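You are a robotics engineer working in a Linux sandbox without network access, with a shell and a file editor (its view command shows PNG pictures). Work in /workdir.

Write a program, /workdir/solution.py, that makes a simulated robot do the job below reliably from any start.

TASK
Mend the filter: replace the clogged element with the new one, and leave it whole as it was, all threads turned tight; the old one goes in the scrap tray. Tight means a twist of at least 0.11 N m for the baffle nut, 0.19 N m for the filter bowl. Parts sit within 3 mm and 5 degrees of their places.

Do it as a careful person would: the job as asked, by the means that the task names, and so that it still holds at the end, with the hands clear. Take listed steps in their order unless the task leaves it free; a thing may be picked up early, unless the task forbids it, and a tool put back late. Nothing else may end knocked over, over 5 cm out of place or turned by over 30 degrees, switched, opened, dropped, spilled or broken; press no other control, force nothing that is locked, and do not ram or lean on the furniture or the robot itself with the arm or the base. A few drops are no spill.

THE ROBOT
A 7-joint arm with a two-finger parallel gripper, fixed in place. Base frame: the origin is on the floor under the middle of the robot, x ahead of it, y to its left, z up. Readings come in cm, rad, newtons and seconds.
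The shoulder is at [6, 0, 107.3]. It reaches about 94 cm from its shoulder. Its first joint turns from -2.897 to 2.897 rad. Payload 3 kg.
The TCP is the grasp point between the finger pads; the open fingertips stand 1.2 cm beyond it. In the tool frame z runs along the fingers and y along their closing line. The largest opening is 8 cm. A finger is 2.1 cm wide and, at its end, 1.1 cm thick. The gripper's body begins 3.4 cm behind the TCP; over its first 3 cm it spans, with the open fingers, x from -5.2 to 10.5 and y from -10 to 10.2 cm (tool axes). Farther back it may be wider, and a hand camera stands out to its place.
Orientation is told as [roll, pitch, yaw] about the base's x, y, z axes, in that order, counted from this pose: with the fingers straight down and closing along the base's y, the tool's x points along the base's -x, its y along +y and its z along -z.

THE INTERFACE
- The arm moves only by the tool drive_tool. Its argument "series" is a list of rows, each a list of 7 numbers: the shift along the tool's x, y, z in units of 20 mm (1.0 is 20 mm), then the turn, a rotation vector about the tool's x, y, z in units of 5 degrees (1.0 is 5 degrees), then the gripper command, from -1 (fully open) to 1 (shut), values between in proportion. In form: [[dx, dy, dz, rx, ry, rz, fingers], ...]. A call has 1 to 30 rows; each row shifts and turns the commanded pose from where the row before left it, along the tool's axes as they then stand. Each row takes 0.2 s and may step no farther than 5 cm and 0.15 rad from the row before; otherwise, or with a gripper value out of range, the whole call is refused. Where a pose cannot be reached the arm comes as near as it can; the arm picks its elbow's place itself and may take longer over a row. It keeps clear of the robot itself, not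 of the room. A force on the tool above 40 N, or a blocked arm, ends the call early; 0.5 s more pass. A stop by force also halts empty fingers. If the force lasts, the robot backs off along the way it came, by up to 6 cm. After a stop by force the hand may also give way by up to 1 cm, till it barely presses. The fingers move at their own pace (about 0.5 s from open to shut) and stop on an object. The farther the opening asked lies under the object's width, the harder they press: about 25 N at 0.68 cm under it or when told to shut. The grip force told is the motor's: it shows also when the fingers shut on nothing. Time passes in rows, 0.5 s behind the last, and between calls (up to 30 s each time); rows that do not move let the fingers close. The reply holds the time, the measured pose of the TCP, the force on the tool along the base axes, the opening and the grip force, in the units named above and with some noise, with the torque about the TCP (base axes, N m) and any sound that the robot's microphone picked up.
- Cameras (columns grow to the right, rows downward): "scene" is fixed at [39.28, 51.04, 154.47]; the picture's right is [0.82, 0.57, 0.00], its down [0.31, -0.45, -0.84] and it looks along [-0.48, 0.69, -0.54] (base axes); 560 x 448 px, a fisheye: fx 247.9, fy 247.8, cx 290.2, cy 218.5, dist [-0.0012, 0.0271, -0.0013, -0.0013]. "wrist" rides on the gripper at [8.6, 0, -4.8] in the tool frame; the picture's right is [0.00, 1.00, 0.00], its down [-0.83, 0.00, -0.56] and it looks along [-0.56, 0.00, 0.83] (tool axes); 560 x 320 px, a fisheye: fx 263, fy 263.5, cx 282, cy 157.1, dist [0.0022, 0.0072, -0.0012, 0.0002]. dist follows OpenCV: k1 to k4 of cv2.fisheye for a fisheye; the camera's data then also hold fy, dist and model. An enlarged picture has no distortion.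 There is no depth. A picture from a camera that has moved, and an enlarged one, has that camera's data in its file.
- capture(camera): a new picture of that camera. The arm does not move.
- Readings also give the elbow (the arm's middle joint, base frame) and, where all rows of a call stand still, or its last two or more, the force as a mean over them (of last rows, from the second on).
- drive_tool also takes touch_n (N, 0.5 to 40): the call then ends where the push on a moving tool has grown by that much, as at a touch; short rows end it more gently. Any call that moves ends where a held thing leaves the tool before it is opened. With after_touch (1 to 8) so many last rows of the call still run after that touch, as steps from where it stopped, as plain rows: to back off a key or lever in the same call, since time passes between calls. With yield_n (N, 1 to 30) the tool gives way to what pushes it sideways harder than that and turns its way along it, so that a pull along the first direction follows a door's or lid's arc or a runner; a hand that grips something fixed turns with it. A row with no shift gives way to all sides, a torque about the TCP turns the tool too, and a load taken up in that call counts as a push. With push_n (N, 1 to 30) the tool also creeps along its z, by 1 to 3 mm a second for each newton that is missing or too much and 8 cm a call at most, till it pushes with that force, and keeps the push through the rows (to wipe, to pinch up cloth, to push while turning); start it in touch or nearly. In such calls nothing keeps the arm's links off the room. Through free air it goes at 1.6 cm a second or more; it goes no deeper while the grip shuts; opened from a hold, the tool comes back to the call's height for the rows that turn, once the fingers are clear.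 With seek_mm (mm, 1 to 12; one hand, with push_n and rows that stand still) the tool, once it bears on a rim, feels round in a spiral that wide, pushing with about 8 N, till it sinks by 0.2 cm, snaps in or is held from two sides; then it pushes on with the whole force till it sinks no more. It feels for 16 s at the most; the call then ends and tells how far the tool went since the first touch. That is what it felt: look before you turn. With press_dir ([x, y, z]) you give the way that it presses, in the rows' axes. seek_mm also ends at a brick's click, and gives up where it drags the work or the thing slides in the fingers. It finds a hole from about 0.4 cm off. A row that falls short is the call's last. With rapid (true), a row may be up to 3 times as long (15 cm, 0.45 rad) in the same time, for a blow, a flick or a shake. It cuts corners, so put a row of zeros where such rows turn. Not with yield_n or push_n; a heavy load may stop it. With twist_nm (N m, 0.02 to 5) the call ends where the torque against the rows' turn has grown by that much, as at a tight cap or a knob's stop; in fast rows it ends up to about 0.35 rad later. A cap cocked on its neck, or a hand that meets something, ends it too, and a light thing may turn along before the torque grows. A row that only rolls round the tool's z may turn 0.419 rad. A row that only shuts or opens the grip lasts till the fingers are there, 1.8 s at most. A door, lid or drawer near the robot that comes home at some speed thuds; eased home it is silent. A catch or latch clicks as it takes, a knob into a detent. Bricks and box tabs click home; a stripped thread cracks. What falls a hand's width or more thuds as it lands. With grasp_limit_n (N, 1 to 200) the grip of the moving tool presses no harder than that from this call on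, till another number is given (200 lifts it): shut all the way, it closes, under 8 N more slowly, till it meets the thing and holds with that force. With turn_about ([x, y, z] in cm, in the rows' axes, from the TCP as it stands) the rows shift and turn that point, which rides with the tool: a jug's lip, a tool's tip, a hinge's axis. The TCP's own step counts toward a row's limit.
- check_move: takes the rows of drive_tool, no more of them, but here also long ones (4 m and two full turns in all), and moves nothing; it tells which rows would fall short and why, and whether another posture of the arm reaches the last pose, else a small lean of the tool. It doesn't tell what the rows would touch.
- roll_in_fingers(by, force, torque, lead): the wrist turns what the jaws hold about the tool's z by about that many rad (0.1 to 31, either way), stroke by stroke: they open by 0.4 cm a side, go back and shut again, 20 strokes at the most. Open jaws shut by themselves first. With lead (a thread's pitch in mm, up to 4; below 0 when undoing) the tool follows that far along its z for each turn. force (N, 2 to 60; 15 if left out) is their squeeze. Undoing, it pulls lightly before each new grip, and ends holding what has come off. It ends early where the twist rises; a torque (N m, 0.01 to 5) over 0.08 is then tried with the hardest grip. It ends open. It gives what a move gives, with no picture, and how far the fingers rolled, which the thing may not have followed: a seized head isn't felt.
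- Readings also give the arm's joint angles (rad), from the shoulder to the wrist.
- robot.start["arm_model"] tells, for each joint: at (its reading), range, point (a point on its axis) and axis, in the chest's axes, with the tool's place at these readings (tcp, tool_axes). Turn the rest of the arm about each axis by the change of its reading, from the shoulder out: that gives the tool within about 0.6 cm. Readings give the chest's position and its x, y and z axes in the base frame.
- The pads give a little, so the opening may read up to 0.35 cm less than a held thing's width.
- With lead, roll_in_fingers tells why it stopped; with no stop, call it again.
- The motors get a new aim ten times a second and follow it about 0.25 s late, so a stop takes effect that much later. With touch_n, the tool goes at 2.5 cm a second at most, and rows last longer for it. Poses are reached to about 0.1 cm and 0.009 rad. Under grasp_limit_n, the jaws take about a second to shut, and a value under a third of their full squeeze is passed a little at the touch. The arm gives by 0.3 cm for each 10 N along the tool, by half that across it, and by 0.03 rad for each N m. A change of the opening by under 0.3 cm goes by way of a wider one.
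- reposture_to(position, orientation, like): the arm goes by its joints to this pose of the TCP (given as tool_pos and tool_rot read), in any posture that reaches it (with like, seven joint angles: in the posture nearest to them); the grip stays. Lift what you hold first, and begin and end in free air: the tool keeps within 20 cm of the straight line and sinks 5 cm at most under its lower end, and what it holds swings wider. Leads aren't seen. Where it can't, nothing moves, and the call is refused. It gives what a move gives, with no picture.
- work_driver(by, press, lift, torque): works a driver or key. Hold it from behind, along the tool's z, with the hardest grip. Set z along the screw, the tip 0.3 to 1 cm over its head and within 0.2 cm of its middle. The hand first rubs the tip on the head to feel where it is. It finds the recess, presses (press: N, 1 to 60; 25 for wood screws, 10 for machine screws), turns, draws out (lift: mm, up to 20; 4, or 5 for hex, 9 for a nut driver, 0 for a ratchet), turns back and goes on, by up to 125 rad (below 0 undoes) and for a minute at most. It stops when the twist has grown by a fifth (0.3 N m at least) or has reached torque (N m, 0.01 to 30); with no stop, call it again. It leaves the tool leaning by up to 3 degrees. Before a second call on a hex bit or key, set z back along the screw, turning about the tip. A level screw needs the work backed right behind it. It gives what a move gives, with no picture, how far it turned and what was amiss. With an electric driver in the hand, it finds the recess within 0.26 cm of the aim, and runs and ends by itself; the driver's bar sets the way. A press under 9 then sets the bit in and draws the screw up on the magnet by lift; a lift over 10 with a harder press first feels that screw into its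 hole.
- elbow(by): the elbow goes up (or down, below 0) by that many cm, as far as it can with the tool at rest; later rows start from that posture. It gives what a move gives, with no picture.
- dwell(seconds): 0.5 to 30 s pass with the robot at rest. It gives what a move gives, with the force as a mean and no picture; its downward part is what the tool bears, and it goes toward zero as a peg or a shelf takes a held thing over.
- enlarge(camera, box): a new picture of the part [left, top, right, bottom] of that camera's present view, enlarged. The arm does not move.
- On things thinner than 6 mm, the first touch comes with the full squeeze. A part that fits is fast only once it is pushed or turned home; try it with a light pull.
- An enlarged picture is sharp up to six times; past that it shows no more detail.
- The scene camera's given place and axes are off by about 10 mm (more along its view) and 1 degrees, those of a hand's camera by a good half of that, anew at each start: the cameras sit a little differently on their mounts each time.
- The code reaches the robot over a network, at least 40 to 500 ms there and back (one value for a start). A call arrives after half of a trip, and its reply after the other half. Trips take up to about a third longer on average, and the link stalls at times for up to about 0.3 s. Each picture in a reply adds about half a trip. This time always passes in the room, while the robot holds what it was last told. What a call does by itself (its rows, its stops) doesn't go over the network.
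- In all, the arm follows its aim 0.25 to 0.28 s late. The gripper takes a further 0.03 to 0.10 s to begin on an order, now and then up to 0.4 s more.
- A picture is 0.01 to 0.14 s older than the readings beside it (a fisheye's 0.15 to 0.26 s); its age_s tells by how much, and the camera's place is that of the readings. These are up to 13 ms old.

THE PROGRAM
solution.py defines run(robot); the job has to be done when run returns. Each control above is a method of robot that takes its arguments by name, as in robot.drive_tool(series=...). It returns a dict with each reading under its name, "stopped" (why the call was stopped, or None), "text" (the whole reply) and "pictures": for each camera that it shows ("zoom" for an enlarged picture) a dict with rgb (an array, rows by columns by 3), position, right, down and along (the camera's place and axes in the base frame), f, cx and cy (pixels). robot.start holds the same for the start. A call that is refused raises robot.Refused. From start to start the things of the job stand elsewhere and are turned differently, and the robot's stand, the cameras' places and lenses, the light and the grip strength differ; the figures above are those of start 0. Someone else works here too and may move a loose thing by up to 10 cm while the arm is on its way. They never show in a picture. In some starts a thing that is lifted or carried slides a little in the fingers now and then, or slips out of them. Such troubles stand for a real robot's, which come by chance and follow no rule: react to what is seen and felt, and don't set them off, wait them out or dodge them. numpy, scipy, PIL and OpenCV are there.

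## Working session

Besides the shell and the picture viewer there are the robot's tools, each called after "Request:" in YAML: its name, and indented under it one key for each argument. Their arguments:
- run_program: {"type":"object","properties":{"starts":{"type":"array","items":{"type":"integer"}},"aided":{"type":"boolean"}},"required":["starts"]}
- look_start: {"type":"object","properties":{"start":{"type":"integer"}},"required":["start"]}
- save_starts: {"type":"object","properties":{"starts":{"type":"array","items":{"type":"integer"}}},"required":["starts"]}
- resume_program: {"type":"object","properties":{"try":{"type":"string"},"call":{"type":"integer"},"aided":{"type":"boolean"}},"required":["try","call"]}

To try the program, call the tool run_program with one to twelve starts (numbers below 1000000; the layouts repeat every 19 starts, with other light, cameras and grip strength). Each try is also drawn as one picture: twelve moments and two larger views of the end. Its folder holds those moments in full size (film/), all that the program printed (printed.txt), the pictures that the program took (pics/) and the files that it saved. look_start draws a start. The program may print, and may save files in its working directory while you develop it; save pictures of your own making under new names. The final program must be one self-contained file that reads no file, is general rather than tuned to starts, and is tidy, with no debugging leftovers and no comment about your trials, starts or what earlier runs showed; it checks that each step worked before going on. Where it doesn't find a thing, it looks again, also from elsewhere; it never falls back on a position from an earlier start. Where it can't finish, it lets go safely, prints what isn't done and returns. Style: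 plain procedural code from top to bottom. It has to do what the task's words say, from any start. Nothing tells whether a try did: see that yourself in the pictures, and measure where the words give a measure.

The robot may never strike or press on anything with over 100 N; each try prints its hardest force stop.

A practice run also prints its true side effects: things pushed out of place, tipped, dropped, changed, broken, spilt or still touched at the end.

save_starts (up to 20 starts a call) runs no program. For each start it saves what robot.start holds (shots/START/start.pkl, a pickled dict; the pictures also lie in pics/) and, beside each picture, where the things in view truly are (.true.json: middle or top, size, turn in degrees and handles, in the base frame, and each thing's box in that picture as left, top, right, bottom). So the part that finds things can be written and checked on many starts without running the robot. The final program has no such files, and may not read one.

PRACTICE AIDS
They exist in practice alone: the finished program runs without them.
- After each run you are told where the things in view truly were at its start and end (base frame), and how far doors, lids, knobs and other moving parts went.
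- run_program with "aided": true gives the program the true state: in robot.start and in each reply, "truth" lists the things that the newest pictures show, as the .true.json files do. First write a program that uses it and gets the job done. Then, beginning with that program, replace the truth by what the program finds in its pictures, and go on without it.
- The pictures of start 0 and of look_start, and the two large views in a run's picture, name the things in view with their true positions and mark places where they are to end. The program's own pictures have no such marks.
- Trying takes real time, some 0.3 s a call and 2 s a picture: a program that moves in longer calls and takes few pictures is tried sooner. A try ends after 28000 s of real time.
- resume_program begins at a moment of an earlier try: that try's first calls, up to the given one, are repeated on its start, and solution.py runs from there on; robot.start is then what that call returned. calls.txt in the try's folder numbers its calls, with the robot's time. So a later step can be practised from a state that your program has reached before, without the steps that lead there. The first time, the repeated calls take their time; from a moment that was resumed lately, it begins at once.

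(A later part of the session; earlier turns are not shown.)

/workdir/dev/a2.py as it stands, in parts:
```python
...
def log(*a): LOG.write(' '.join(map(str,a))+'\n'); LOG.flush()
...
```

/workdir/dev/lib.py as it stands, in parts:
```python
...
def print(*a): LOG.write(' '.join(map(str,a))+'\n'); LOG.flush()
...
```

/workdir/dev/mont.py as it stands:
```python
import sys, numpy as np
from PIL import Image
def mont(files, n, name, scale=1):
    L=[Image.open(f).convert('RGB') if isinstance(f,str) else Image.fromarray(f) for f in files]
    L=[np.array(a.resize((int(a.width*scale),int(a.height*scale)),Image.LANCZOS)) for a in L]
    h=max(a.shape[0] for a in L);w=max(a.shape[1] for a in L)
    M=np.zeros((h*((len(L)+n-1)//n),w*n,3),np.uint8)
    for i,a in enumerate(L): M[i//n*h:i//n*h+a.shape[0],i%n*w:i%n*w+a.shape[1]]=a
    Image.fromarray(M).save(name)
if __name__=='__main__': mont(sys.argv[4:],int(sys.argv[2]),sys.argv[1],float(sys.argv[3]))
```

Request:
run_program:
  starts: [5,6,7,9]
  aided: true

```text
start 5: the program ran to its end; ended at 37 s after 23 calls; force stops 1, the hardest at 40 N; side effects: none; picture: runs/012_start5/film.png
truly, at the start (base frame, cm): new element middle [35.7, 59.8, 76.0], turned -95.0 degrees; baffle nut middle [45.3, 66.5, 84.5], turned -45.0 degrees; filter bowl middle [45.3, 66.5, 84.2], turned -45.0 degrees; clogged element middle [45.3, 66.5, 81.6], turned -45.0 degrees; scrap tray top [65.1, 48.1, 74.5], turned -45.0 degrees
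truly, at the end (base frame, cm): new element middle [35.7, 59.8, 76.0], turned -95.0 degrees; baffle nut middle [45.3, 66.5, 84.5], turned -45.0 degrees; filter bowl middle [45.3, 66.5, 84.5], turned 59.0 degrees; clogged element middle [45.3, 66.5, 81.6], turned -45.0 degrees; scrap tray top [65.1, 48.1, 74.5], turned -45.0 degrees; scrap tray middle [65.1, 48.1, 75.5], turned -45.0 degrees; leaflet middle [67.1, 93.6, 87.3], turned -49.0 degrees
FAILED lost filter bowl

start 6: the program crashed; ended at 99 s after 34 calls; force stops 1, the hardest at 40 N; side effects: air baffle is still touched; picture: runs/012_start6/film.png
truly, at the start (base frame, cm): new element middle [42.9, 70.0, 76.0], turned -25.0 degrees; baffle nut middle [52.3, 52.3, 84.5], turned -45.0 degrees; filter bowl middle [52.3, 52.3, 84.2], turned -45.0 degrees; clogged element middle [52.3, 52.3, 81.6], turned -45.0 degrees; scrap tray top [72.1, 34.0, 74.5], turned -45.0 degrees
truly, at the end (base frame, cm): new element middle [42.9, 70.0, 76.0], turned -25.0 degrees; baffle nut middle [52.3, 52.3, 84.7], turned -75.0 degrees; filter bowl middle [53.0, 33.3, 78.6], turned -114.0 degrees; clogged element middle [52.3, 52.3, 81.6], turned -45.0 degrees; scrap tray top [72.1, 34.0, 74.5], turned -45.0 degrees; scrap tray middle [72.1, 34.0, 75.5], turned -45.0 degrees; leaflet middle [87.0, 72.3, 87.3], turned -50.0 degrees
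Traceback (most recent call last):
  File "solution.py", line 155, in run
    try: job(robot)
         ~~~^^^^^^^
  File "solution.py", line 140, in job
    z = undo(robot, c, 85.2, y0, 'baffle nut', 2.35, 0.1)
  File "solution.py", line 75, in undo
    if r['mean force'][2] > -2.5: return z
       ~^^^^^^^^^^^^^^
KeyError: 'mean force'

start 7: the program ran to its end; ended at 217 s after 109 calls; force stops 0; side effects: none; picture: runs/012_start7/film.png
truly, at the start (base frame, cm): new element middle [26.3, 81.5, 76.0], turned -25.0 degrees; baffle nut middle [34.6, 55.9, 84.5], turned -45.0 degrees; filter bowl middle [34.6, 55.9, 84.2], turned -45.0 degrees; clogged element middle [34.6, 55.9, 81.6], turned -45.0 degrees; scrap tray top [54.4, 37.5, 74.5], turned -45.0 degrees
truly, at the end (base frame, cm): new element middle [26.3, 81.5, 76.0], turned -25.0 degrees; baffle nut middle [17.2, 55.2, 74.9], turned -48.0 degrees; filter bowl middle [35.3, 37.0, 78.6], turned -118.0 degrees; clogged element middle [54.3, 37.4, 76.5], turned -45.0 degrees; scrap tray top [54.4, 37.5, 74.5], turned -45.0 degrees; leaflet middle [55.8, 84.7, 87.3], turned -50.0 degrees
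FAILED no pick

start 9: the program ran to its end; ended at 430 s after 178 calls; force stops 0; side effects: none; picture: runs/012_start9/film.png
truly, at the start (base frame, cm): new element middle [32.8, 68.5, 76.0], turned 131.0 degrees; baffle nut middle [41.7, 55.9, 84.5], turned -45.0 degrees; filter bowl middle [41.7, 55.9, 84.2], turned -45.0 degrees; clogged element middle [41.7, 55.9, 81.6], turned -45.0 degrees; scrap tray top [61.5, 37.5, 74.5], turned -45.0 degrees; scrap tray middle [61.5, 37.5, 75.5], turned -45.0 degrees
truly, at the end (base frame, cm): new element middle [41.7, 55.8, 81.6], turned 130.0 degrees; baffle nut middle [41.7, 55.9, 84.5], turned 18.0 degrees; filter bowl middle [41.7, 55.9, 84.2], turned -29.0 degrees; clogged element middle [61.4, 37.5, 76.5], turned -45.0 degrees; scrap tray top [61.5, 37.5, 74.5], turned -45.0 degrees; scrap tray middle [61.5, 37.5, 75.5], turned -45.0 degrees; leaflet middle [62.6, 85.0, 87.3], turned -36.0 degrees
```

```bash
cd /workdir; cat > dev/lg.sh <<'EOF'
#!/bin/bash
grep "$2" runs/$1/log.txt | sed 's/stopped in row/st/; s/; the commanded[^|]*//; s/mean force/mF/; s/stops so far: [0-9]*, the hardest at [0-9]* N//; s/the force on the tool changed by as much as was asked/touch/; s/filter bowl/bowl/; s/baffle nut/nut/' | cut -c1-${3:-230}
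EOF
chmod +x dev/lg.sh; dev/lg.sh 012_start5 "^UNDO\|^CARRY"; echo; dev/lg.sh 012_start6 "^UNDO\|^CARRY"; echo;  dev/lg.sh 012_start7 "^MOVED\|reach" | tail -4; echo;  dev/lg.sh 012_start9 "^MOVED\|^probe\|^TOUCH\|^SEEK\|^doup.*torque\|CARRY" | sed 's/ p .* r [-0-9.]* [-0-9.]* / r /'
```

```text
UNDO 23.7 p 45.31 66.47 85.89 r 0.004 0.0 -3.093 F -0.8 2.4 -4.8 Mz 0.05 g 4.87 41.2 mF: [-0.18, 2.4, -4.88] | bowl off -0.01 -0.04 1.59 z 84.3 yaw -175.0 tilt 0
UNDO 30.9 p 45.18 66.47 86.05 r 0.0 0.004 -3.093 F -6.6 -2.4 -1.4 Mz 0.01 g 4.84 40.8 mF: [-5.79, -1.31, -1.97] | bowl off 0.12 -0.02 1.55 z 84.5 yaw 54.0 tilt 0
CARRY 32.4 p 45.14 66.45 86.44 r 0.007 -0.011 -3.079 F 0.5 5.6 -2.2 Mz -0.06 g 4.8 39.8  st 5: the force on the tool passed its limit at 40 N (the readings are from after the stop); the c | bowl off 0.18 -0.05 1.94 z 84.5 yaw 59.0

UNDO 26.3 p 52.26 52.34 86.01 r 0.002 -0.002 -3.096 F -2.6 -1.7 -5.8 Mz 0.05 g 4.91 25.5 mF: [-2.4, -0.59, -5.97] | bowl off 0.04 0.04 1.71 z 84.3 yaw -175.0 tilt 0
UNDO 34.0 p 52.27 52.34 86.17 r 0.0 0.002 -3.091 F 0.3 6.3 -4.3 Mz 0.03 g 4.88 26.0 mF: [0.08, 5.84, -4.64] | bowl off 0.02 0.04 1.67 z 84.5 yaw 55.0 tilt 0
UNDO 41.3 p 52.29 52.35 86.24 r 0.002 0.002 -3.091 F -3.2 1.2 -4.5 Mz 0.01 g 4.83 26.1 mF: [-3.05, 1.59, -3.17] | bowl off 0.0 0.05 1.64 z 84.6 yaw -75.0 tilt 0
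UNDO 48.4 p 52.27 52.32 86.35 r 0.0 0.0 -3.1 F 0.4 1.4 -7.0 Mz 0.06 g 4.88 25.6 mF: [0.27, 2.21, -7.06] | bowl off 0.03 0.02 1.65 z 84.7 yaw 155.0 tilt 0
UNDO 56.1 p 52.29 52.21 86.66 r 0.0 -0.003 -3.1 F 0.1 -0.6 -0.8 Mz -0.02 g 4.9 26.2 mF: [0.02, 0.04, -0.67] | bowl off 0.11 0.01 1.56 z 85.1 yaw 24.0 tilt 0
CARRY 58.2 p 52.37 52.26 93.27 r 0.0 -0.003 -3.1 F 1.2 0.4 -0.9 Mz -0.02 g 4.9 26.0 | bowl off 0.14 -0.03 1.57 z 91.7 yaw 24.0 tilt 0
CARRY 62.8 p 53.04 33.18 93.43 r -0.002 0.0 0.794 F -0.6 0.3 -0.6 Mz 0.02 g 4.9 25.5 | bowl off 0.09 -0.02 1.63 z 91.8 yaw -113.0 tilt 0
CARRY 64.2 p 53.16 33.28 82.59 r -0.004 -0.002 0.785 F -0.3 0.0 -0.6 Mz 0.01 g 4.9 25.8 | bowl off 0.1 -0.01 1.59 z 81.0 yaw -114.0 tilt 0
UNDO 78.8 p 52.3 52.35 85.28 r 0.0 0.002 -3.088 F 4.5 4.1 -6.3 Mz 0.0 g 2.36 26.1 mF: [4.88, 4.67, -6.46] | nut off -0.0 0.05 0.68 z 84.6 yaw -175.0 tilt 0
UNDO 86.1 p 52.41 52.34 85.32 r 0.003 0.005 -3.091 F 7.1 4.3 -5.9 Mz 0.01 g 2.34 26.0 mF: [6.93, 5.8, -6.2] | nut off -0.11 0.03 0.62 z 84.7 yaw 54.0 tilt 0
UNDO 93.8 p 52.43 52.34 85.43 r 0.0 0.007 -3.088 F 9.1 5.3 -8.9 Mz -0.01 g 2.34 25.9 mF: [9.38, 5.89, -8.3] | nut off -0.14 0.03 0.73 z 84.7 yaw -76.0 tilt 0
UNDO 98.5 p 52.27 52.4 85.46 r 0.003 -0.004 -0.817 F -0.7 -0.1 -0.2 Mz -0.01 g 2.51 6.8  st 13: the force on the tool passed its limit at 40 N (the readings are from after the stop); the  | nut off -0.09 -0.05 0.76 z 84.7 yaw -75.

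settle 213.1 p 25.93 78.69 88.23 r 0.009 -0.023 0.784 F 0.4 0.1 1.0 Mz 0.0 g 5.22 0.0 out of reach, approached as far as the arm can: row 1 (row 1: the arm is stretched; short by 2.5 cm and 0.0 ra
settle 214.1 p 25.97 78.79 87.87 r 0.011 -0.024 0.784 F 0.4 0.4 0.2 Mz 0.02 g 5.22 0.0 out of reach, approached as far as the arm can: row 1 (row 1: the arm is stretched; short by 2.2 cm and 0.0 ra
mv 215.6 p 26.01 78.81 86.22 r 0.01 -0.026 0.784 F 0.7 -0.1 -0.2 Mz 0.0 g 5.22 0.1 out of reach, approached as far as the arm can: row 4 (row 4: the arm is stretched; short by 0.6 cm and 0.0 ra
MOVED late new element

CARRY 59.2 r -3.098 F -0.2 -0.2 -0.9 Mz -0.01 g 4.91 27.1 | bowl off -0.03 -0.02 1.48 z 91.8 yaw 23.0 tilt 1
CARRY 63.8 r 0.789 F 0.0 0.3 -0.9 Mz 0.03 g 4.91 27.0 | bowl off 0.01 -0.02 1.54 z 91.7 yaw -114.0 tilt 0
CARRY 65.3 r 0.789 F 0.0 0.1 -1.1 Mz 0.02 g 4.91 26.7 | bowl off -0.02 -0.02 1.45 z 80.7 yaw -114.0 tilt 0
CARRY 149.4 r -3.097 F -0.1 -1.4 -0.7 Mz -0.01 g 2.31 27.3 | nut off -0.09 -0.03 1.11 z 88.1 yaw 94.0 tilt 0
CARRY 154.0 r 0.789 F -0.3 0.0 0.0 Mz 0.01 g 2.31 26.4 | nut off -0.05 0.01 1.05 z 88.4 yaw -43.0 tilt 0
CARRY 155.4 r 0.78 F 0.6 -0.4 0.5 Mz 0.0 g 2.31 27.3 | nut off -0.02 0.04 1.03 z 76.8 yaw -44.0 tilt 0
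CARRY 169.6 r 0.782 F 0.5 -0.2 0.8 Mz -0.03 g 2.73 27.1 | clogged element off 0.12 -0.05 1.34 z 87.7 yaw -45.0 tilt 1
CARRY 171.9 r 0.782 F 0.5 -1.2 0.3 Mz -0.02 g 2.73 27.4 | clogged element off 0.08 -0.05 1.34 z 87.7 yaw -45.0 tilt 1
CARRY 173.2 r 0.782 F -0.1 -0.2 0.6 Mz 0.03 g 2.73 27.0 | clogged element off 0.02 -0.02 1.31 z 78.4 yaw -45.0 tilt 1
CARRY 197.6 r 0.787 F 0.3 -0.6 -1.0 Mz -0.01 g 2.74 27.6 | new element off -0.0 -0.01 1.14 z 87.8 yaw 131.0 tilt 0
CARRY 199.2 r 0.789 F 0.4 -0.1 -0.8 Mz 0.0 g 2.74 26.7 | new element off 0.04 -0.02 1.16 z 87.8 yaw 131.0 tilt 0
CARRY 200.3 r 0.787 F -0.1 -0.3 0.6 Mz 0.01 g 2.74 26.9 | new element off 0.01 0.04 1.1 z 85.1 yaw 131.0 tilt 0
MOVED early nut [15.5 63.7  0. ] [ 8.2 68.3  0. ]
CARRY 231.6 r 0.783 F -0.4 -0.7 -0.3 Mz 0.01 g 2.36 27.0 | nut off -0.03 0.0 0.8 z 88.3 yaw -43.0 tilt 0
CARRY 234.8 r 2.28 F 0.1 0.2 -0.8 Mz 0.02 g 2.36 26.9 | nut off -0.05 -0.04 0.75 z 88.1 yaw 43.0 tilt 0
CARRY 236.0 r 2.292 F 0.0 0.7 0.2 Mz 0.03 g 2.36 27.7 | nut off -0.05 -0.06 0.76 z 86.5 yaw 44.0 tilt 0
TOUCH 243.4 r 2.283 F -3.6 -3.4 1.5 Mz -0.02 g 2.36 27.4 st 7: touch| nut off 0.03 0.01 0.84 z 85.1 yaw 37.0 tilt 0
SEEK 249.0 r 2.283 F 0.0 -0.5 0.9 Mz 0.02 g 2.35 27.3 mF: [-0.78, -0.61, 5.67] the tool went since the first touch: [0.0, 0.0, 0.0] st 3: it sank and bears again, or is held from two sides| nut off 0.
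doup 322.3 r 0.122 F -0.7 -1.5 0.6 Mz -0.01 g 2.33 27.1 st 13: the torque grew by the amount asked| nut off -0.07 0.03 1.13 z 84.5 yaw 35.0 tilt 0
probe 324.0 r 0.044 F -0.4 -1.7 3.3 Mz 0.05 g 2.33 26.8 | nut off -0.06 0.04 1.13 z 84.5 yaw 31.0 tilt 0
probe 325.0 r -0.03 F -0.5 0.7 1.7 Mz 0.22 g 2.33 26.9 | nut off -0.06 0.03 1.13 z 84.5 yaw 27.0 tilt 0
probe 326.0 r -0.112 F 0.8 0.4 1.7 Mz 0.21 g 2.33 27.4 | nut off -0.05 0.03 1.12 z 84.5 yaw 25.0 tilt 0
probe 326.9 r -0.194 F 0.3 -0.1 2.9 Mz 0.12 g 2.32 26.8 | nut off -0.04 0.03 1.11 z 84.5 yaw 25.0 tilt 0
probe 327.9 r -0.276 F -0.6 -2.2 3.5 Mz 0.0 g 2.31 26.6 | nut off 0.02 0.02 1.11 z 84.5 yaw 25.0 tilt 0
probe 328.8 r -0.349 F 0.7 -0.1 3.3 Mz 0.2 g 2.3 26.7 | nut off 0.02 0.02 1.1 z 84.5 yaw 24.0 tilt 0
probe 329.8 r -0.433 F 0.3 -2.4 2.5 Mz 0.25 g 2.3 27.1 | nut off 0.01 0.01 1.1 z 84.5 yaw 21.0 tilt 0
probe 330.8 r -0.504 F -0.5 -1.4 3.9 Mz 0.25 g 2.3 26.5 | nut off 0.01 0.01 1.09 z 84.5 yaw 18.0 tilt 0
CARRY 350.9 r 0.782 F -0.2 0.0 -0.4 Mz -0.01 g 4.91 26.7 | bowl off -0.09 -0.04 1.47 z 91.9 yaw -114.0 tilt 0
CARRY 354.1 r 2.278 F 1.0 -0.1 0.1 Mz 0.0 g 4.91 27.1 | bowl off -0.09 0.0 1.41 z 92.0 yaw -29.0 tilt 0
CARRY 355.7 r 2.286 F 0.6 0.7 -0.8 Mz 0.05 g 4.91 26.7 | bowl off -0.07 -0.01 1.46 z 86.4 yaw -28.0 tilt 0
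TOUCH 363.4 r 2.285 F 0.2 -0.2 0.2 Mz 0.0 g 4.91 26.9 st 9: touch| bowl off -0.12 0.0 1.45 z 84.8 yaw -28.0 tilt 0
SEEK 380.8 r 2.318 F 5.2 -2.2 7.8 Mz 0.0 g 4.91 27.0 mF: [0.48, 0.48, 4.64] the tool went since the first touch: [0.0, 0.0, -0.02] | bowl off -0.12 0.0 1.43 z 84.8 yaw -27.0 tilt 0
doup 420.8 r -0.281 F 0.5 0.5 0.0 Mz -0.04 g 4.86 26.2 st 14: the torque grew by the amount asked| bowl off 0.24 0.04 1.37 z 84.2 yaw -14.0 tilt 0
probe 421.9 r -0.346 F 1.0 -1.4 0.2 Mz 0.24 g 4.86 26.9 | bowl off 0.24 0.04 1.37 z 84.2 yaw -17.0 tilt 0
probe 422.8 r -0.428 F 0.3 0.0 0.9 Mz 0.21 g 4.86 26.8 | bowl off 0.24 0.04 1.36 z 84.2 yaw -22.0 tilt 0
probe 423.8 r -0.504 F 0.9 -0.4 -0.3 Mz 0.36 g 4.86 26.7 | bowl off 0.25 0.03 1.36 z 84.2 yaw -27.0 tilt 0
probe 424.8 r -0.579 F 1.1 -0.1 0.6 Mz 0.61 g 4.89 27.4 | bowl off 0.25 0.03 1.36 z 84.2 yaw -29.0 tilt 0
probe 425.7 r -0.669 F 1.3 -1.9 -0.2 Mz 0.3 g 4.87 25.9 | bowl off 0.23 0.03 1.36 z 84.2 yaw -29.0 tilt 0
probe 426.7 r -0.728 F -0.3 0.0 -0.4 Mz 0.81 g 4.82 25.3 | bowl off 0.12 0.03 1.31 z 84.2 yaw -29.0 tilt 0
```

```bash
cd /workdir; python3 - <<'EOF'
import pickle,sys
sys.path.insert(0,'dev')
from mont import mont
L=[]
for s in (9,6):
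    sh=pickle.load(open(f'runs/012_start{s}/shots.pkl','rb'))
    print([x['tag'] for x in sh])
    L+=[x['pic']['rgb'] for x in sh if x['tag'].startswith('cal')]
mont(L,6,'/tmp/m.png',.55)
sh=pickle.load(open(f'runs/012_start9/shots.pkl','rb'))
mont([x['pic']['rgb'] for x in sh if not x['tag'].startswith('cal')][:16],4,'/tmp/m2.png',.85)
EOF
```

```text
['survey', 'cal0', 'cal1', 'cal2', 'cal3', 'side', 'cal4', 'cal5', 'side', 'held filter bowl', 'held baffle nut', 'held clogged element', 'seek new element', 'seek new element', 'seek baffle nut', 'seek baffle nut', 'seek baffle nut', 'seek baffle nut', 'above baffle nut', 'seek filter bowl', 'seek filter bowl', 'above filter bowl', 'end']
['survey', 'cal0', 'cal1', 'cal2', 'cal3', 'side', 'cal4', 'cal5', 'side', 'held filter bowl']
```

View /tmp/m.png

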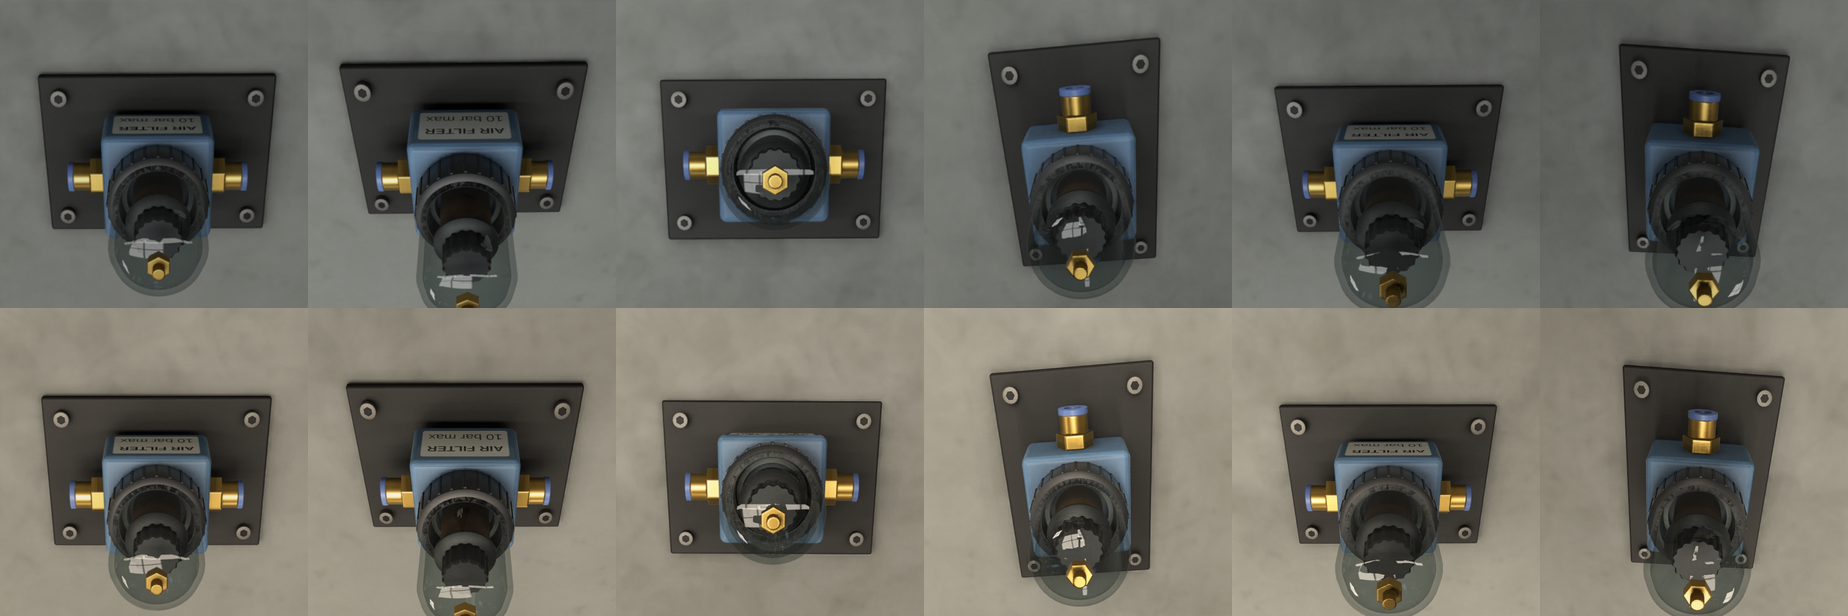

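View /tmp/m2.png

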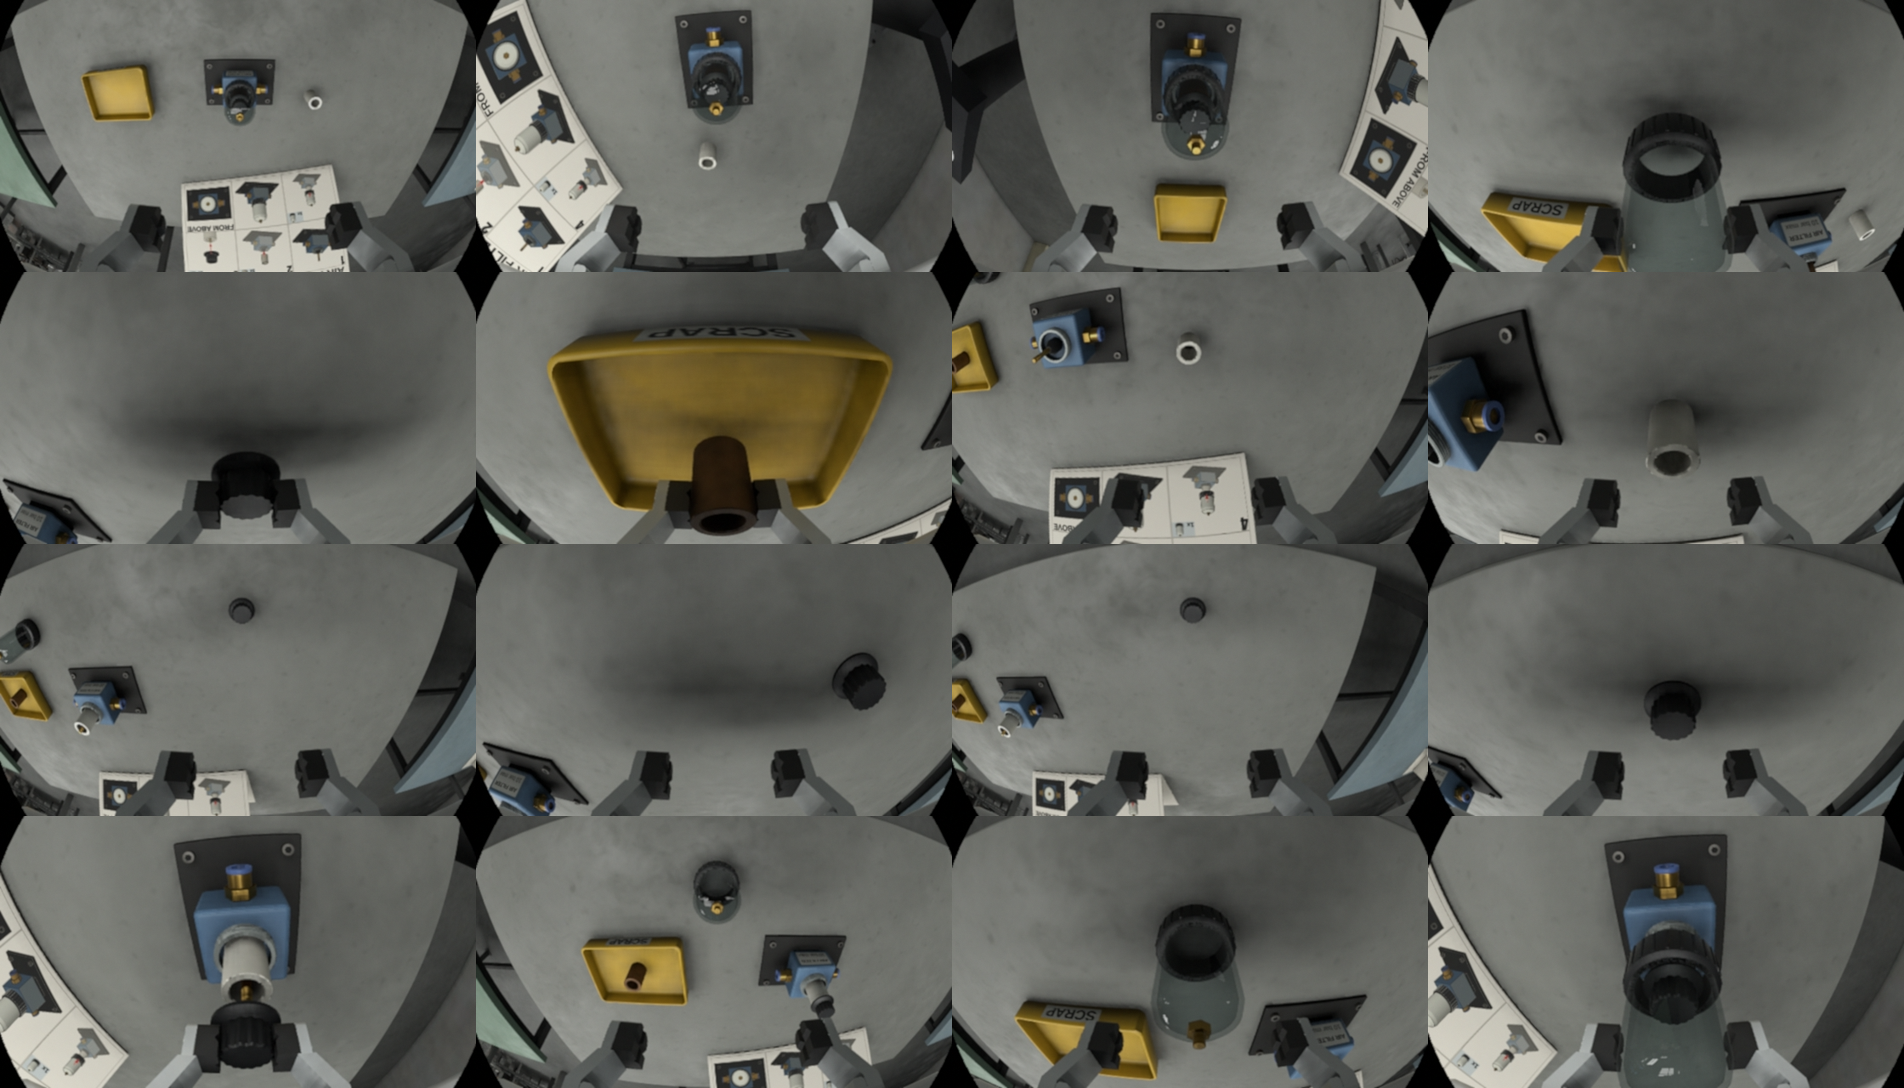

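```bash
cd /workdir; cat > dev/v0.py <<'EOF'
import numpy as np, cv2, pickle
from scipy.spatial.transform import Rotation as Rot
from scipy.optimize import least_squares
UP=np.array([0,0,1.])
def cam_of(pic, fix):
    A = np.array([pic['right'], pic['down'], pic['along']], float); u,_,vt=np.linalg.svd(A); A=u@vt
    return pic['position'] + fix[:3] @ A, Rot.from_rotvec(fix[3:]).as_matrix() @ A
def project(pic, P, fix):
    o, A = cam_of(pic, fix); q = (P - o) @ A.T
    r = np.maximum(np.hypot(q[..., 0], q[..., 1]), 1e-9)
    if pic.get('model') == 'fisheye':
        t = np.arctan2(r, q[..., 2]); k = pic['dist']; s = t * (1 + k[0]*t**2 + k[1]*t**4 + k[2]*t**6 + k[3]*t**8) / r
    else: s = 1 / np.maximum(q[..., 2], 1e-3)
    return np.stack([pic['cx'] + pic['f'] * s * q[..., 0], pic['cy'] + pic.get('fy', pic['f']) * s * q[..., 1]], -1)
def sample(img, px):
    px = px.astype(np.float32); sh=px.shape[:-1]; px=px.reshape(-1,px.shape[-2],2) if px.ndim>2 else px[None]
    o=cv2.remap(img, px[..., 0], px[..., 1], cv2.INTER_LINEAR, borderMode=cv2.BORDER_REPLICATE); return o.reshape(sh+img.shape[2:])
def grid(c, yaw, hu, hv, res):
    u = np.array([np.cos(yaw), np.sin(yaw), 0]); v = np.array([-u[1], u[0], 0])
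    a = np.arange(-round(hu/res), round(hu/res)+1)*res; b = np.arange(-round(hv/res), round(hv/res)+1)*res
    return c + a[:, None, None] * u + b[None, :, None] * v
def ring(res):
    g = np.arange(-round(.7/res), round(.7/res)+1)*res; r = np.hypot(*np.meshgrid(g, g))
    return cv2.GaussianBlur(((r > .25) & (r < .5)).astype(np.float32), (0, 0), .04/res)
def screws(pic, pts, yaw, fix, reach):
    g = pic['rgb'].astype(np.float32).mean(2); out = []; res=.025; T = ring(res); h = T.shape[0] // 2
    for P in pts:
        G = grid(P, yaw, reach + .7, reach + .7, res); m = cv2.matchTemplate(sample(g, project(pic, G, fix)), T, cv2.TM_CCOEFF_NORMED)
        _, best, _, (j, i) = cv2.minMaxLoc(m); out.append((best, project(pic, G[i + h, j + h], fix)))
    return out
EOF
cat > dev/c0.py <<'EOF'
import sys; sys.path.insert(0,'dev')
from v0 import *
np.set_printoptions(precision=3,suppress=True,linewidth=200)
for s in (5,6,7,9):
    sh=[x for x in pickle.load(open(f'runs/012_start{s}/shots.pkl','rb')) if x['tag'].startswith('cal')]
    c=np.array([t for t in sh[0]['truth'] if t['name']=='filter bowl'][0]['centre']); yaw=np.pi/4
    u=np.array([1,1,0])/2**.5;v=np.array([-1,1,0])/2**.5; c=round(c@u)*u+round(c@v)*v
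    def pts(x): 
        uu=np.array([np.cos(x[3]),np.sin(x[3]),0]);vv=np.array([-uu[1],uu[0],0])
        return np.array([x[:3]+i*x[4]*uu+j*x[5]*vv for i in(-1,1) for j in(-1,1)])
    x=np.array([c[0],c[1],75,yaw,3.8,5.8,0,0,0,0,0,0])
    for reach in (1.3,.4):
        obs=[screws(k['pic'],pts(x),yaw,x[6:],reach) for k in sh]
        def f(x): return np.concatenate([(project(k['pic'],pts(x),x[6:])-np.array([o[1] for o in ob]))[[o[0]>.6 for o in ob]].ravel() for k,ob in zip(sh,obs)])
        x=least_squares(f,x,loss='soft_l1',x_scale=[1,1,1,.1,1,1,1,1,1,.03,.03,.03]).x
    print(s,'err',x[:2]-c[:2],'z',x[2:6],'fix',x[6:],'rms',f(x).std(),'n',len(f(x))//2, 'min',np.sort([o[0] for ob in obs for o in ob])[:6])
EOF
python3 dev/c0.py
```

```text
5 err [-0.009  0.078] z [75.201  0.782  3.793  5.791] fix [-0.223 -0.124  0.422 -0.003 -0.012  0.002] rms 0.3591461924399552 n 24 min [0.726 0.801 0.858 0.865 0.876 0.883]
6 err [-0.022  0.061] z [75.148  0.783  3.801  5.797] fix [-0.094  0.025 -1.239 -0.003 -0.003 -0.003] rms 0.44169084688507476 n 24 min [0.733 0.793 0.799 0.878 0.882 0.883]
7 err [-0.001 -0.077] z [75.208  0.782  3.783  5.769] fix [-0.114 -0.303  0.323  0.004  0.    -0.008] rms 0.5229284890855973 n 24 min [0.749 0.794 0.837 0.879 0.881 0.883]
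9 err [-0.131  0.024] z [75.186  0.789  3.797  5.798] fix [-0.234 -0.184 -0.14   0.008 -0.002 -0.003] rms 0.49173037369085676 n 24 min [0.766 0.837 0.84  0.878 0.88  0.886]
```

```bash
cd /workdir; python3 - <<'EOF'
import pickle,numpy as np
np.set_printoptions(precision=4,suppress=True,linewidth=200)
for s in (9,5):
    sh=pickle.load(open(f'runs/012_start{s}/shots.pkl','rb'))
    for k in sh[:18]:
        p=k['pic']; print(k['tag'][:10].ljust(10),k['R'].T@(p['position']-k['p']), p['along']@k['R'], p['right']@k['R'], p['age_s'])
EOF
dev/lg.sh 012_start9 "^UNDO\|^back" | awk '{print $4,$5,$6,$10,$12,$13}' | head -30
```

```text
survey     [ 8.6362  0.0497 -4.8328] [-0.5618  0.0009  0.8273] [-0.0008  1.0001 -0.0017] 0.217
cal0       [ 8.6433  0.0426 -4.8428] [-0.5618  0.0008  0.8273] [-0.0012  1.     -0.0018] 0.241
cal1       [ 8.601   0.0665 -4.7853] [-0.5619  0.0024  0.8271] [ 0.0003  1.     -0.0026] 0.237
cal2       [ 8.6796  0.0602 -4.8282] [-0.5615  0.0004  0.8274] [-0.      1.     -0.0005] 0.241
cal3       [ 8.5229  0.0284 -4.8111] [-0.5638  0.0017  0.826 ] [-0.0007  1.     -0.0024] 0.233
side       [ 8.5229  0.0285 -4.8011] [-0.5638  0.0017  0.826 ] [-0.0011  0.9999 -0.0027] 0.218
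cal4       [ 8.612   0.0445 -4.8177] [-0.5617  0.0015  0.8274] [ 0.0014  1.     -0.0007] 0.226
cal5       [ 8.6315 -0.0508 -4.8052] [-0.561  -0.0003  0.8279] [0.0029 1.     0.0024] 0.224
side       [ 8.6324 -0.0649 -4.8053] [-0.561   0.      0.8279] [0.0035 1.     0.0024] 0.236
held filte [ 8.6122  0.0548 -4.8058] [-0.5617  0.0018  0.8274] [ 0.0012  1.     -0.0013] 0.215
held baffl [ 8.6621  0.0264 -4.776 ] [-0.5601  0.0022  0.8285] [ 0.0021  1.     -0.0011] 0.231
held clogg [ 8.6032  0.0223 -4.7773] [-0.5594  0.003   0.8289] [ 0.0014  1.     -0.0027] 0.229
seek new e [ 8.5771  0.0587 -4.8199] [-0.5608  0.0006  0.828 ] [0.0012 1.     0.0002] 0.231
seek new e [ 8.6054  0.0491 -4.82  ] [-0.561   0.0024  0.8279] [ 0.0011  1.     -0.0022] 0.236
seek baffl [ 8.6359  0.0175 -4.8146] [-0.559   0.004   0.8292] [ 0.0028  1.     -0.0029] 0.237
seek baffl [ 8.596   0.0516 -4.7972] [-0.5604  0.0012  0.8282] [-0.      1.     -0.0014] 0.217
seek baffl [ 8.5889  0.0177 -4.8172] [-0.5603  0.0038  0.8283] [ 0.0023  1.     -0.0031] 0.235
seek baffl [ 8.6243  0.0571 -4.8173] [-0.5604  0.0021  0.8282] [ 0.0013  1.     -0.0017] 0.242
survey     [ 8.4898  0.0428 -4.787 ] [-0.5607  0.0006  0.828 ] [-0.0005  1.     -0.0011] 0.185
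cal0       [ 8.4827  0.0498 -4.807 ] [-0.5608  0.0006  0.828 ] [-0.0006  1.     -0.0012] 0.158
cal1       [ 8.4599 -0.0015 -4.7722] [-0.5613  0.0016  0.8276] [ 0.0005  1.     -0.0015] 0.154
cal2       [ 8.5093  0.0038 -4.7966] [-0.5618  0.0014  0.8272] [ 0.0017  1.     -0.0005] 0.172
cal3       [ 8.5551 -0.0378 -4.8028] [-0.5634  0.0011  0.8263] [ 0.      1.     -0.0014] 0.176
side       [ 8.5627 -0.0312 -4.8028] [-0.5635  0.0009  0.8262] [-0.0005  1.     -0.0014] 0.159
cal4       [ 8.5037  0.0476 -4.8126] [-0.5618  0.0011  0.8272] [ 0.0005  1.0001 -0.0011] 0.163
cal5       [ 8.5992  0.0488 -4.8113] [-0.5617  0.0013  0.8273] [0.003  1.     0.0003] 0.16
side       [ 8.5992  0.0488 -4.8113] [-0.5616  0.0015  0.8274] [0.0034 0.9999 0.0003] 0.176
lost       [ 8.5994 -0.0626 -4.8054] [-0.5632  0.0007  0.8264] [0.0022 1.     0.0006] 0.158
lost2      [ 8.6091 -0.0342 -4.7967] [-0.564  -0.0013  0.8258] [-0.0002  1.      0.0014] 0.153
41.64 55.86 85.85 -3.091 -1.0 -2.2
41.71 55.85 85.93 -3.091 2.1 2.1
41.78 55.86 86.03 -3.091 2.2 2.8
41.66 55.86 86.21 -3.091 4.0 4.4
41.73 55.85 86.57 -3.098 -0.7 0.5
41.82 55.86 85.33 -3.093 6.0 4.6
41.8 55.86 85.34 -3.089 7.3 6.0
41.72 55.85 85.6 -3.091 4.5 5.8
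41.79 55.89 85.67 -3.094 4.7 4.4
41.7 55.88 85.67 -3.098 -0.9 0.4
41.75 55.88 85.89 -3.09 4.8 4.6
41.69 55.86 86.0 -3.096 0.8 -0.5
41.65 55.86 86.07 -3.093 0.1 2.6
41.74 55.86 86.12 -3.098 1.4 -0.1
41.65 55.86 86.56 -3.095 -0.1 0.8
41.7 55.85 85.46 -3.095 0.0 -3.9
41.66 55.85 85.69 -3.096 0.8 -1.8
41.63 55.86 85.6 -3.096 -1.1 0.2
41.7 55.86 85.59 -3.096 0.1 -0.9
41.71 55.85 85.62 -3.093 -0.1 -2.2
41.63 55.86 85.67 -3.093 -0.4 -2.6
41.83 55.87 85.6 -3.093 0.4 -2.1
41.82 55.86 85.6 -3.095 3.5 1.1
41.77 55.87 85.67 -3.089 0.0 -3.5
41.37 55.84 86.17 -3.061 -1.4 -4.7
41.44 55.82 85.93 -3.065 0.8 -2.8
41.44 55.84 85.84 -3.062 0.2 -2.3
41.5 55.84 85.66 -3.063 -2.2 -4.7
```

```bash
cd /workdir; python3 - <<'EOF'
s=open('dev/c0.py').read()
s=s.replace("    c=np.array([t for","""    k=sh[0];p=k['pic'];mp=k['R'].T@(p['position']-k['p']);mA=np.array([p['right'],p['down'],p['along']])@k['R']
    for k in sh:
        p=k['pic'];p['position']=k['p']+k['R']@mp;p['right'],p['down'],p['along']=mA@k['R'].T
    c=np.array([t for""")
open('dev/c1.py','w').write(s)
EOF
python3 dev/c1.py
```

```text
5 err [0.008 0.026] z [75.083  0.787  3.786  5.778] fix [-0.235 -0.234  0.561 -0.003 -0.012  0.009] rms 0.3995999563920633 n 24 min [0.719 0.796 0.856 0.86  0.873 0.878]
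6 err [-0.01   0.017] z [75.123  0.793  3.797  5.8  ] fix [-0.082 -0.005 -1.22  -0.003 -0.005  0.008] rms 0.3677576517812588 n 24 min [0.731 0.794 0.801 0.88  0.883 0.883]
7 err [-0.021  0.037] z [75.081  0.789  3.808  5.802] fix [-0.047 -0.328  0.277  0.005 -0.003  0.   ] rms 0.4727696096392949 n 24 min [0.753 0.801 0.845 0.885 0.886 0.887]
9 err [-0.006  0.003] z [75.089  0.776  3.789  5.779] fix [-0.362 -0.181  0.106  0.007  0.    -0.014] rms 0.36331021896387766 n 24 min [0.764 0.83  0.836 0.878 0.88  0.881]
```

```bash
cd /workdir; python3 - <<'EOF'
import pickle,sys,json,numpy as np,cv2
sys.path.insert(0,'dev')
from mont import mont
from v0 import *
from PIL import Image
L=[]
for s,box in ((7,(400,0,560,260)),(18,(360,80,560,330)),(4,(110,0,270,170)),(14,(400,100,560,320))):
    d=pickle.load(open(f'shots/{s}/start.pkl','rb')); im=Image.fromarray(d['pictures']['scene']['rgb']).crop(box); k=520/im.height
    L.append(np.array(im.resize((int(im.width*k),520),Image.LANCZOS)))
# side view, rectified on the plane through the axis
pic=json.load(open('runs/004_start0/pics/004_zoom.json')) if 0 else None
import glob; f=sorted(glob.glob('runs/004_start0/pics/*zoom.png'))[0]
pic={k:(np.array(v) if isinstance(v,list) else v) for k,v in json.load(open(f[:-3]+'json')).items()}; pic['rgb']=np.array(Image.open(f).convert('RGB'))
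c=np.array([38.184,59.397,0]); v=np.array([-1,1,0])/2**.5
zz=np.arange(90,73,-1/30); yy=np.arange(-6,6,1/30)
im=sample(pic['rgb'],project(pic,c+zz[:,None,None]*UP+yy[None,:,None]*v,np.zeros(6))).copy()
im=(255*(im/255)**.6).astype(np.uint8)
for z in range(74,90): cv2.line(im,(0,int((90-z)*30)),(25,int((90-z)*30)),(255,0,0)); cv2.putText(im,str(z),(26,int((90-z)*30)+4),0,.4,(255,0,0))
for y in range(-5,6): cv2.line(im,(180+30*y,0),(180+30*y,12),(255,0,0))
L.append(im); print(pic['position'])
Image.fromarray(np.hstack([np.pad(a,((0,520-a.shape[0]),(0,0),(0,0))) for a in L])).save('/tmp/m.png')
EOF
```

```text
[21.85 43.14 84.88]
```

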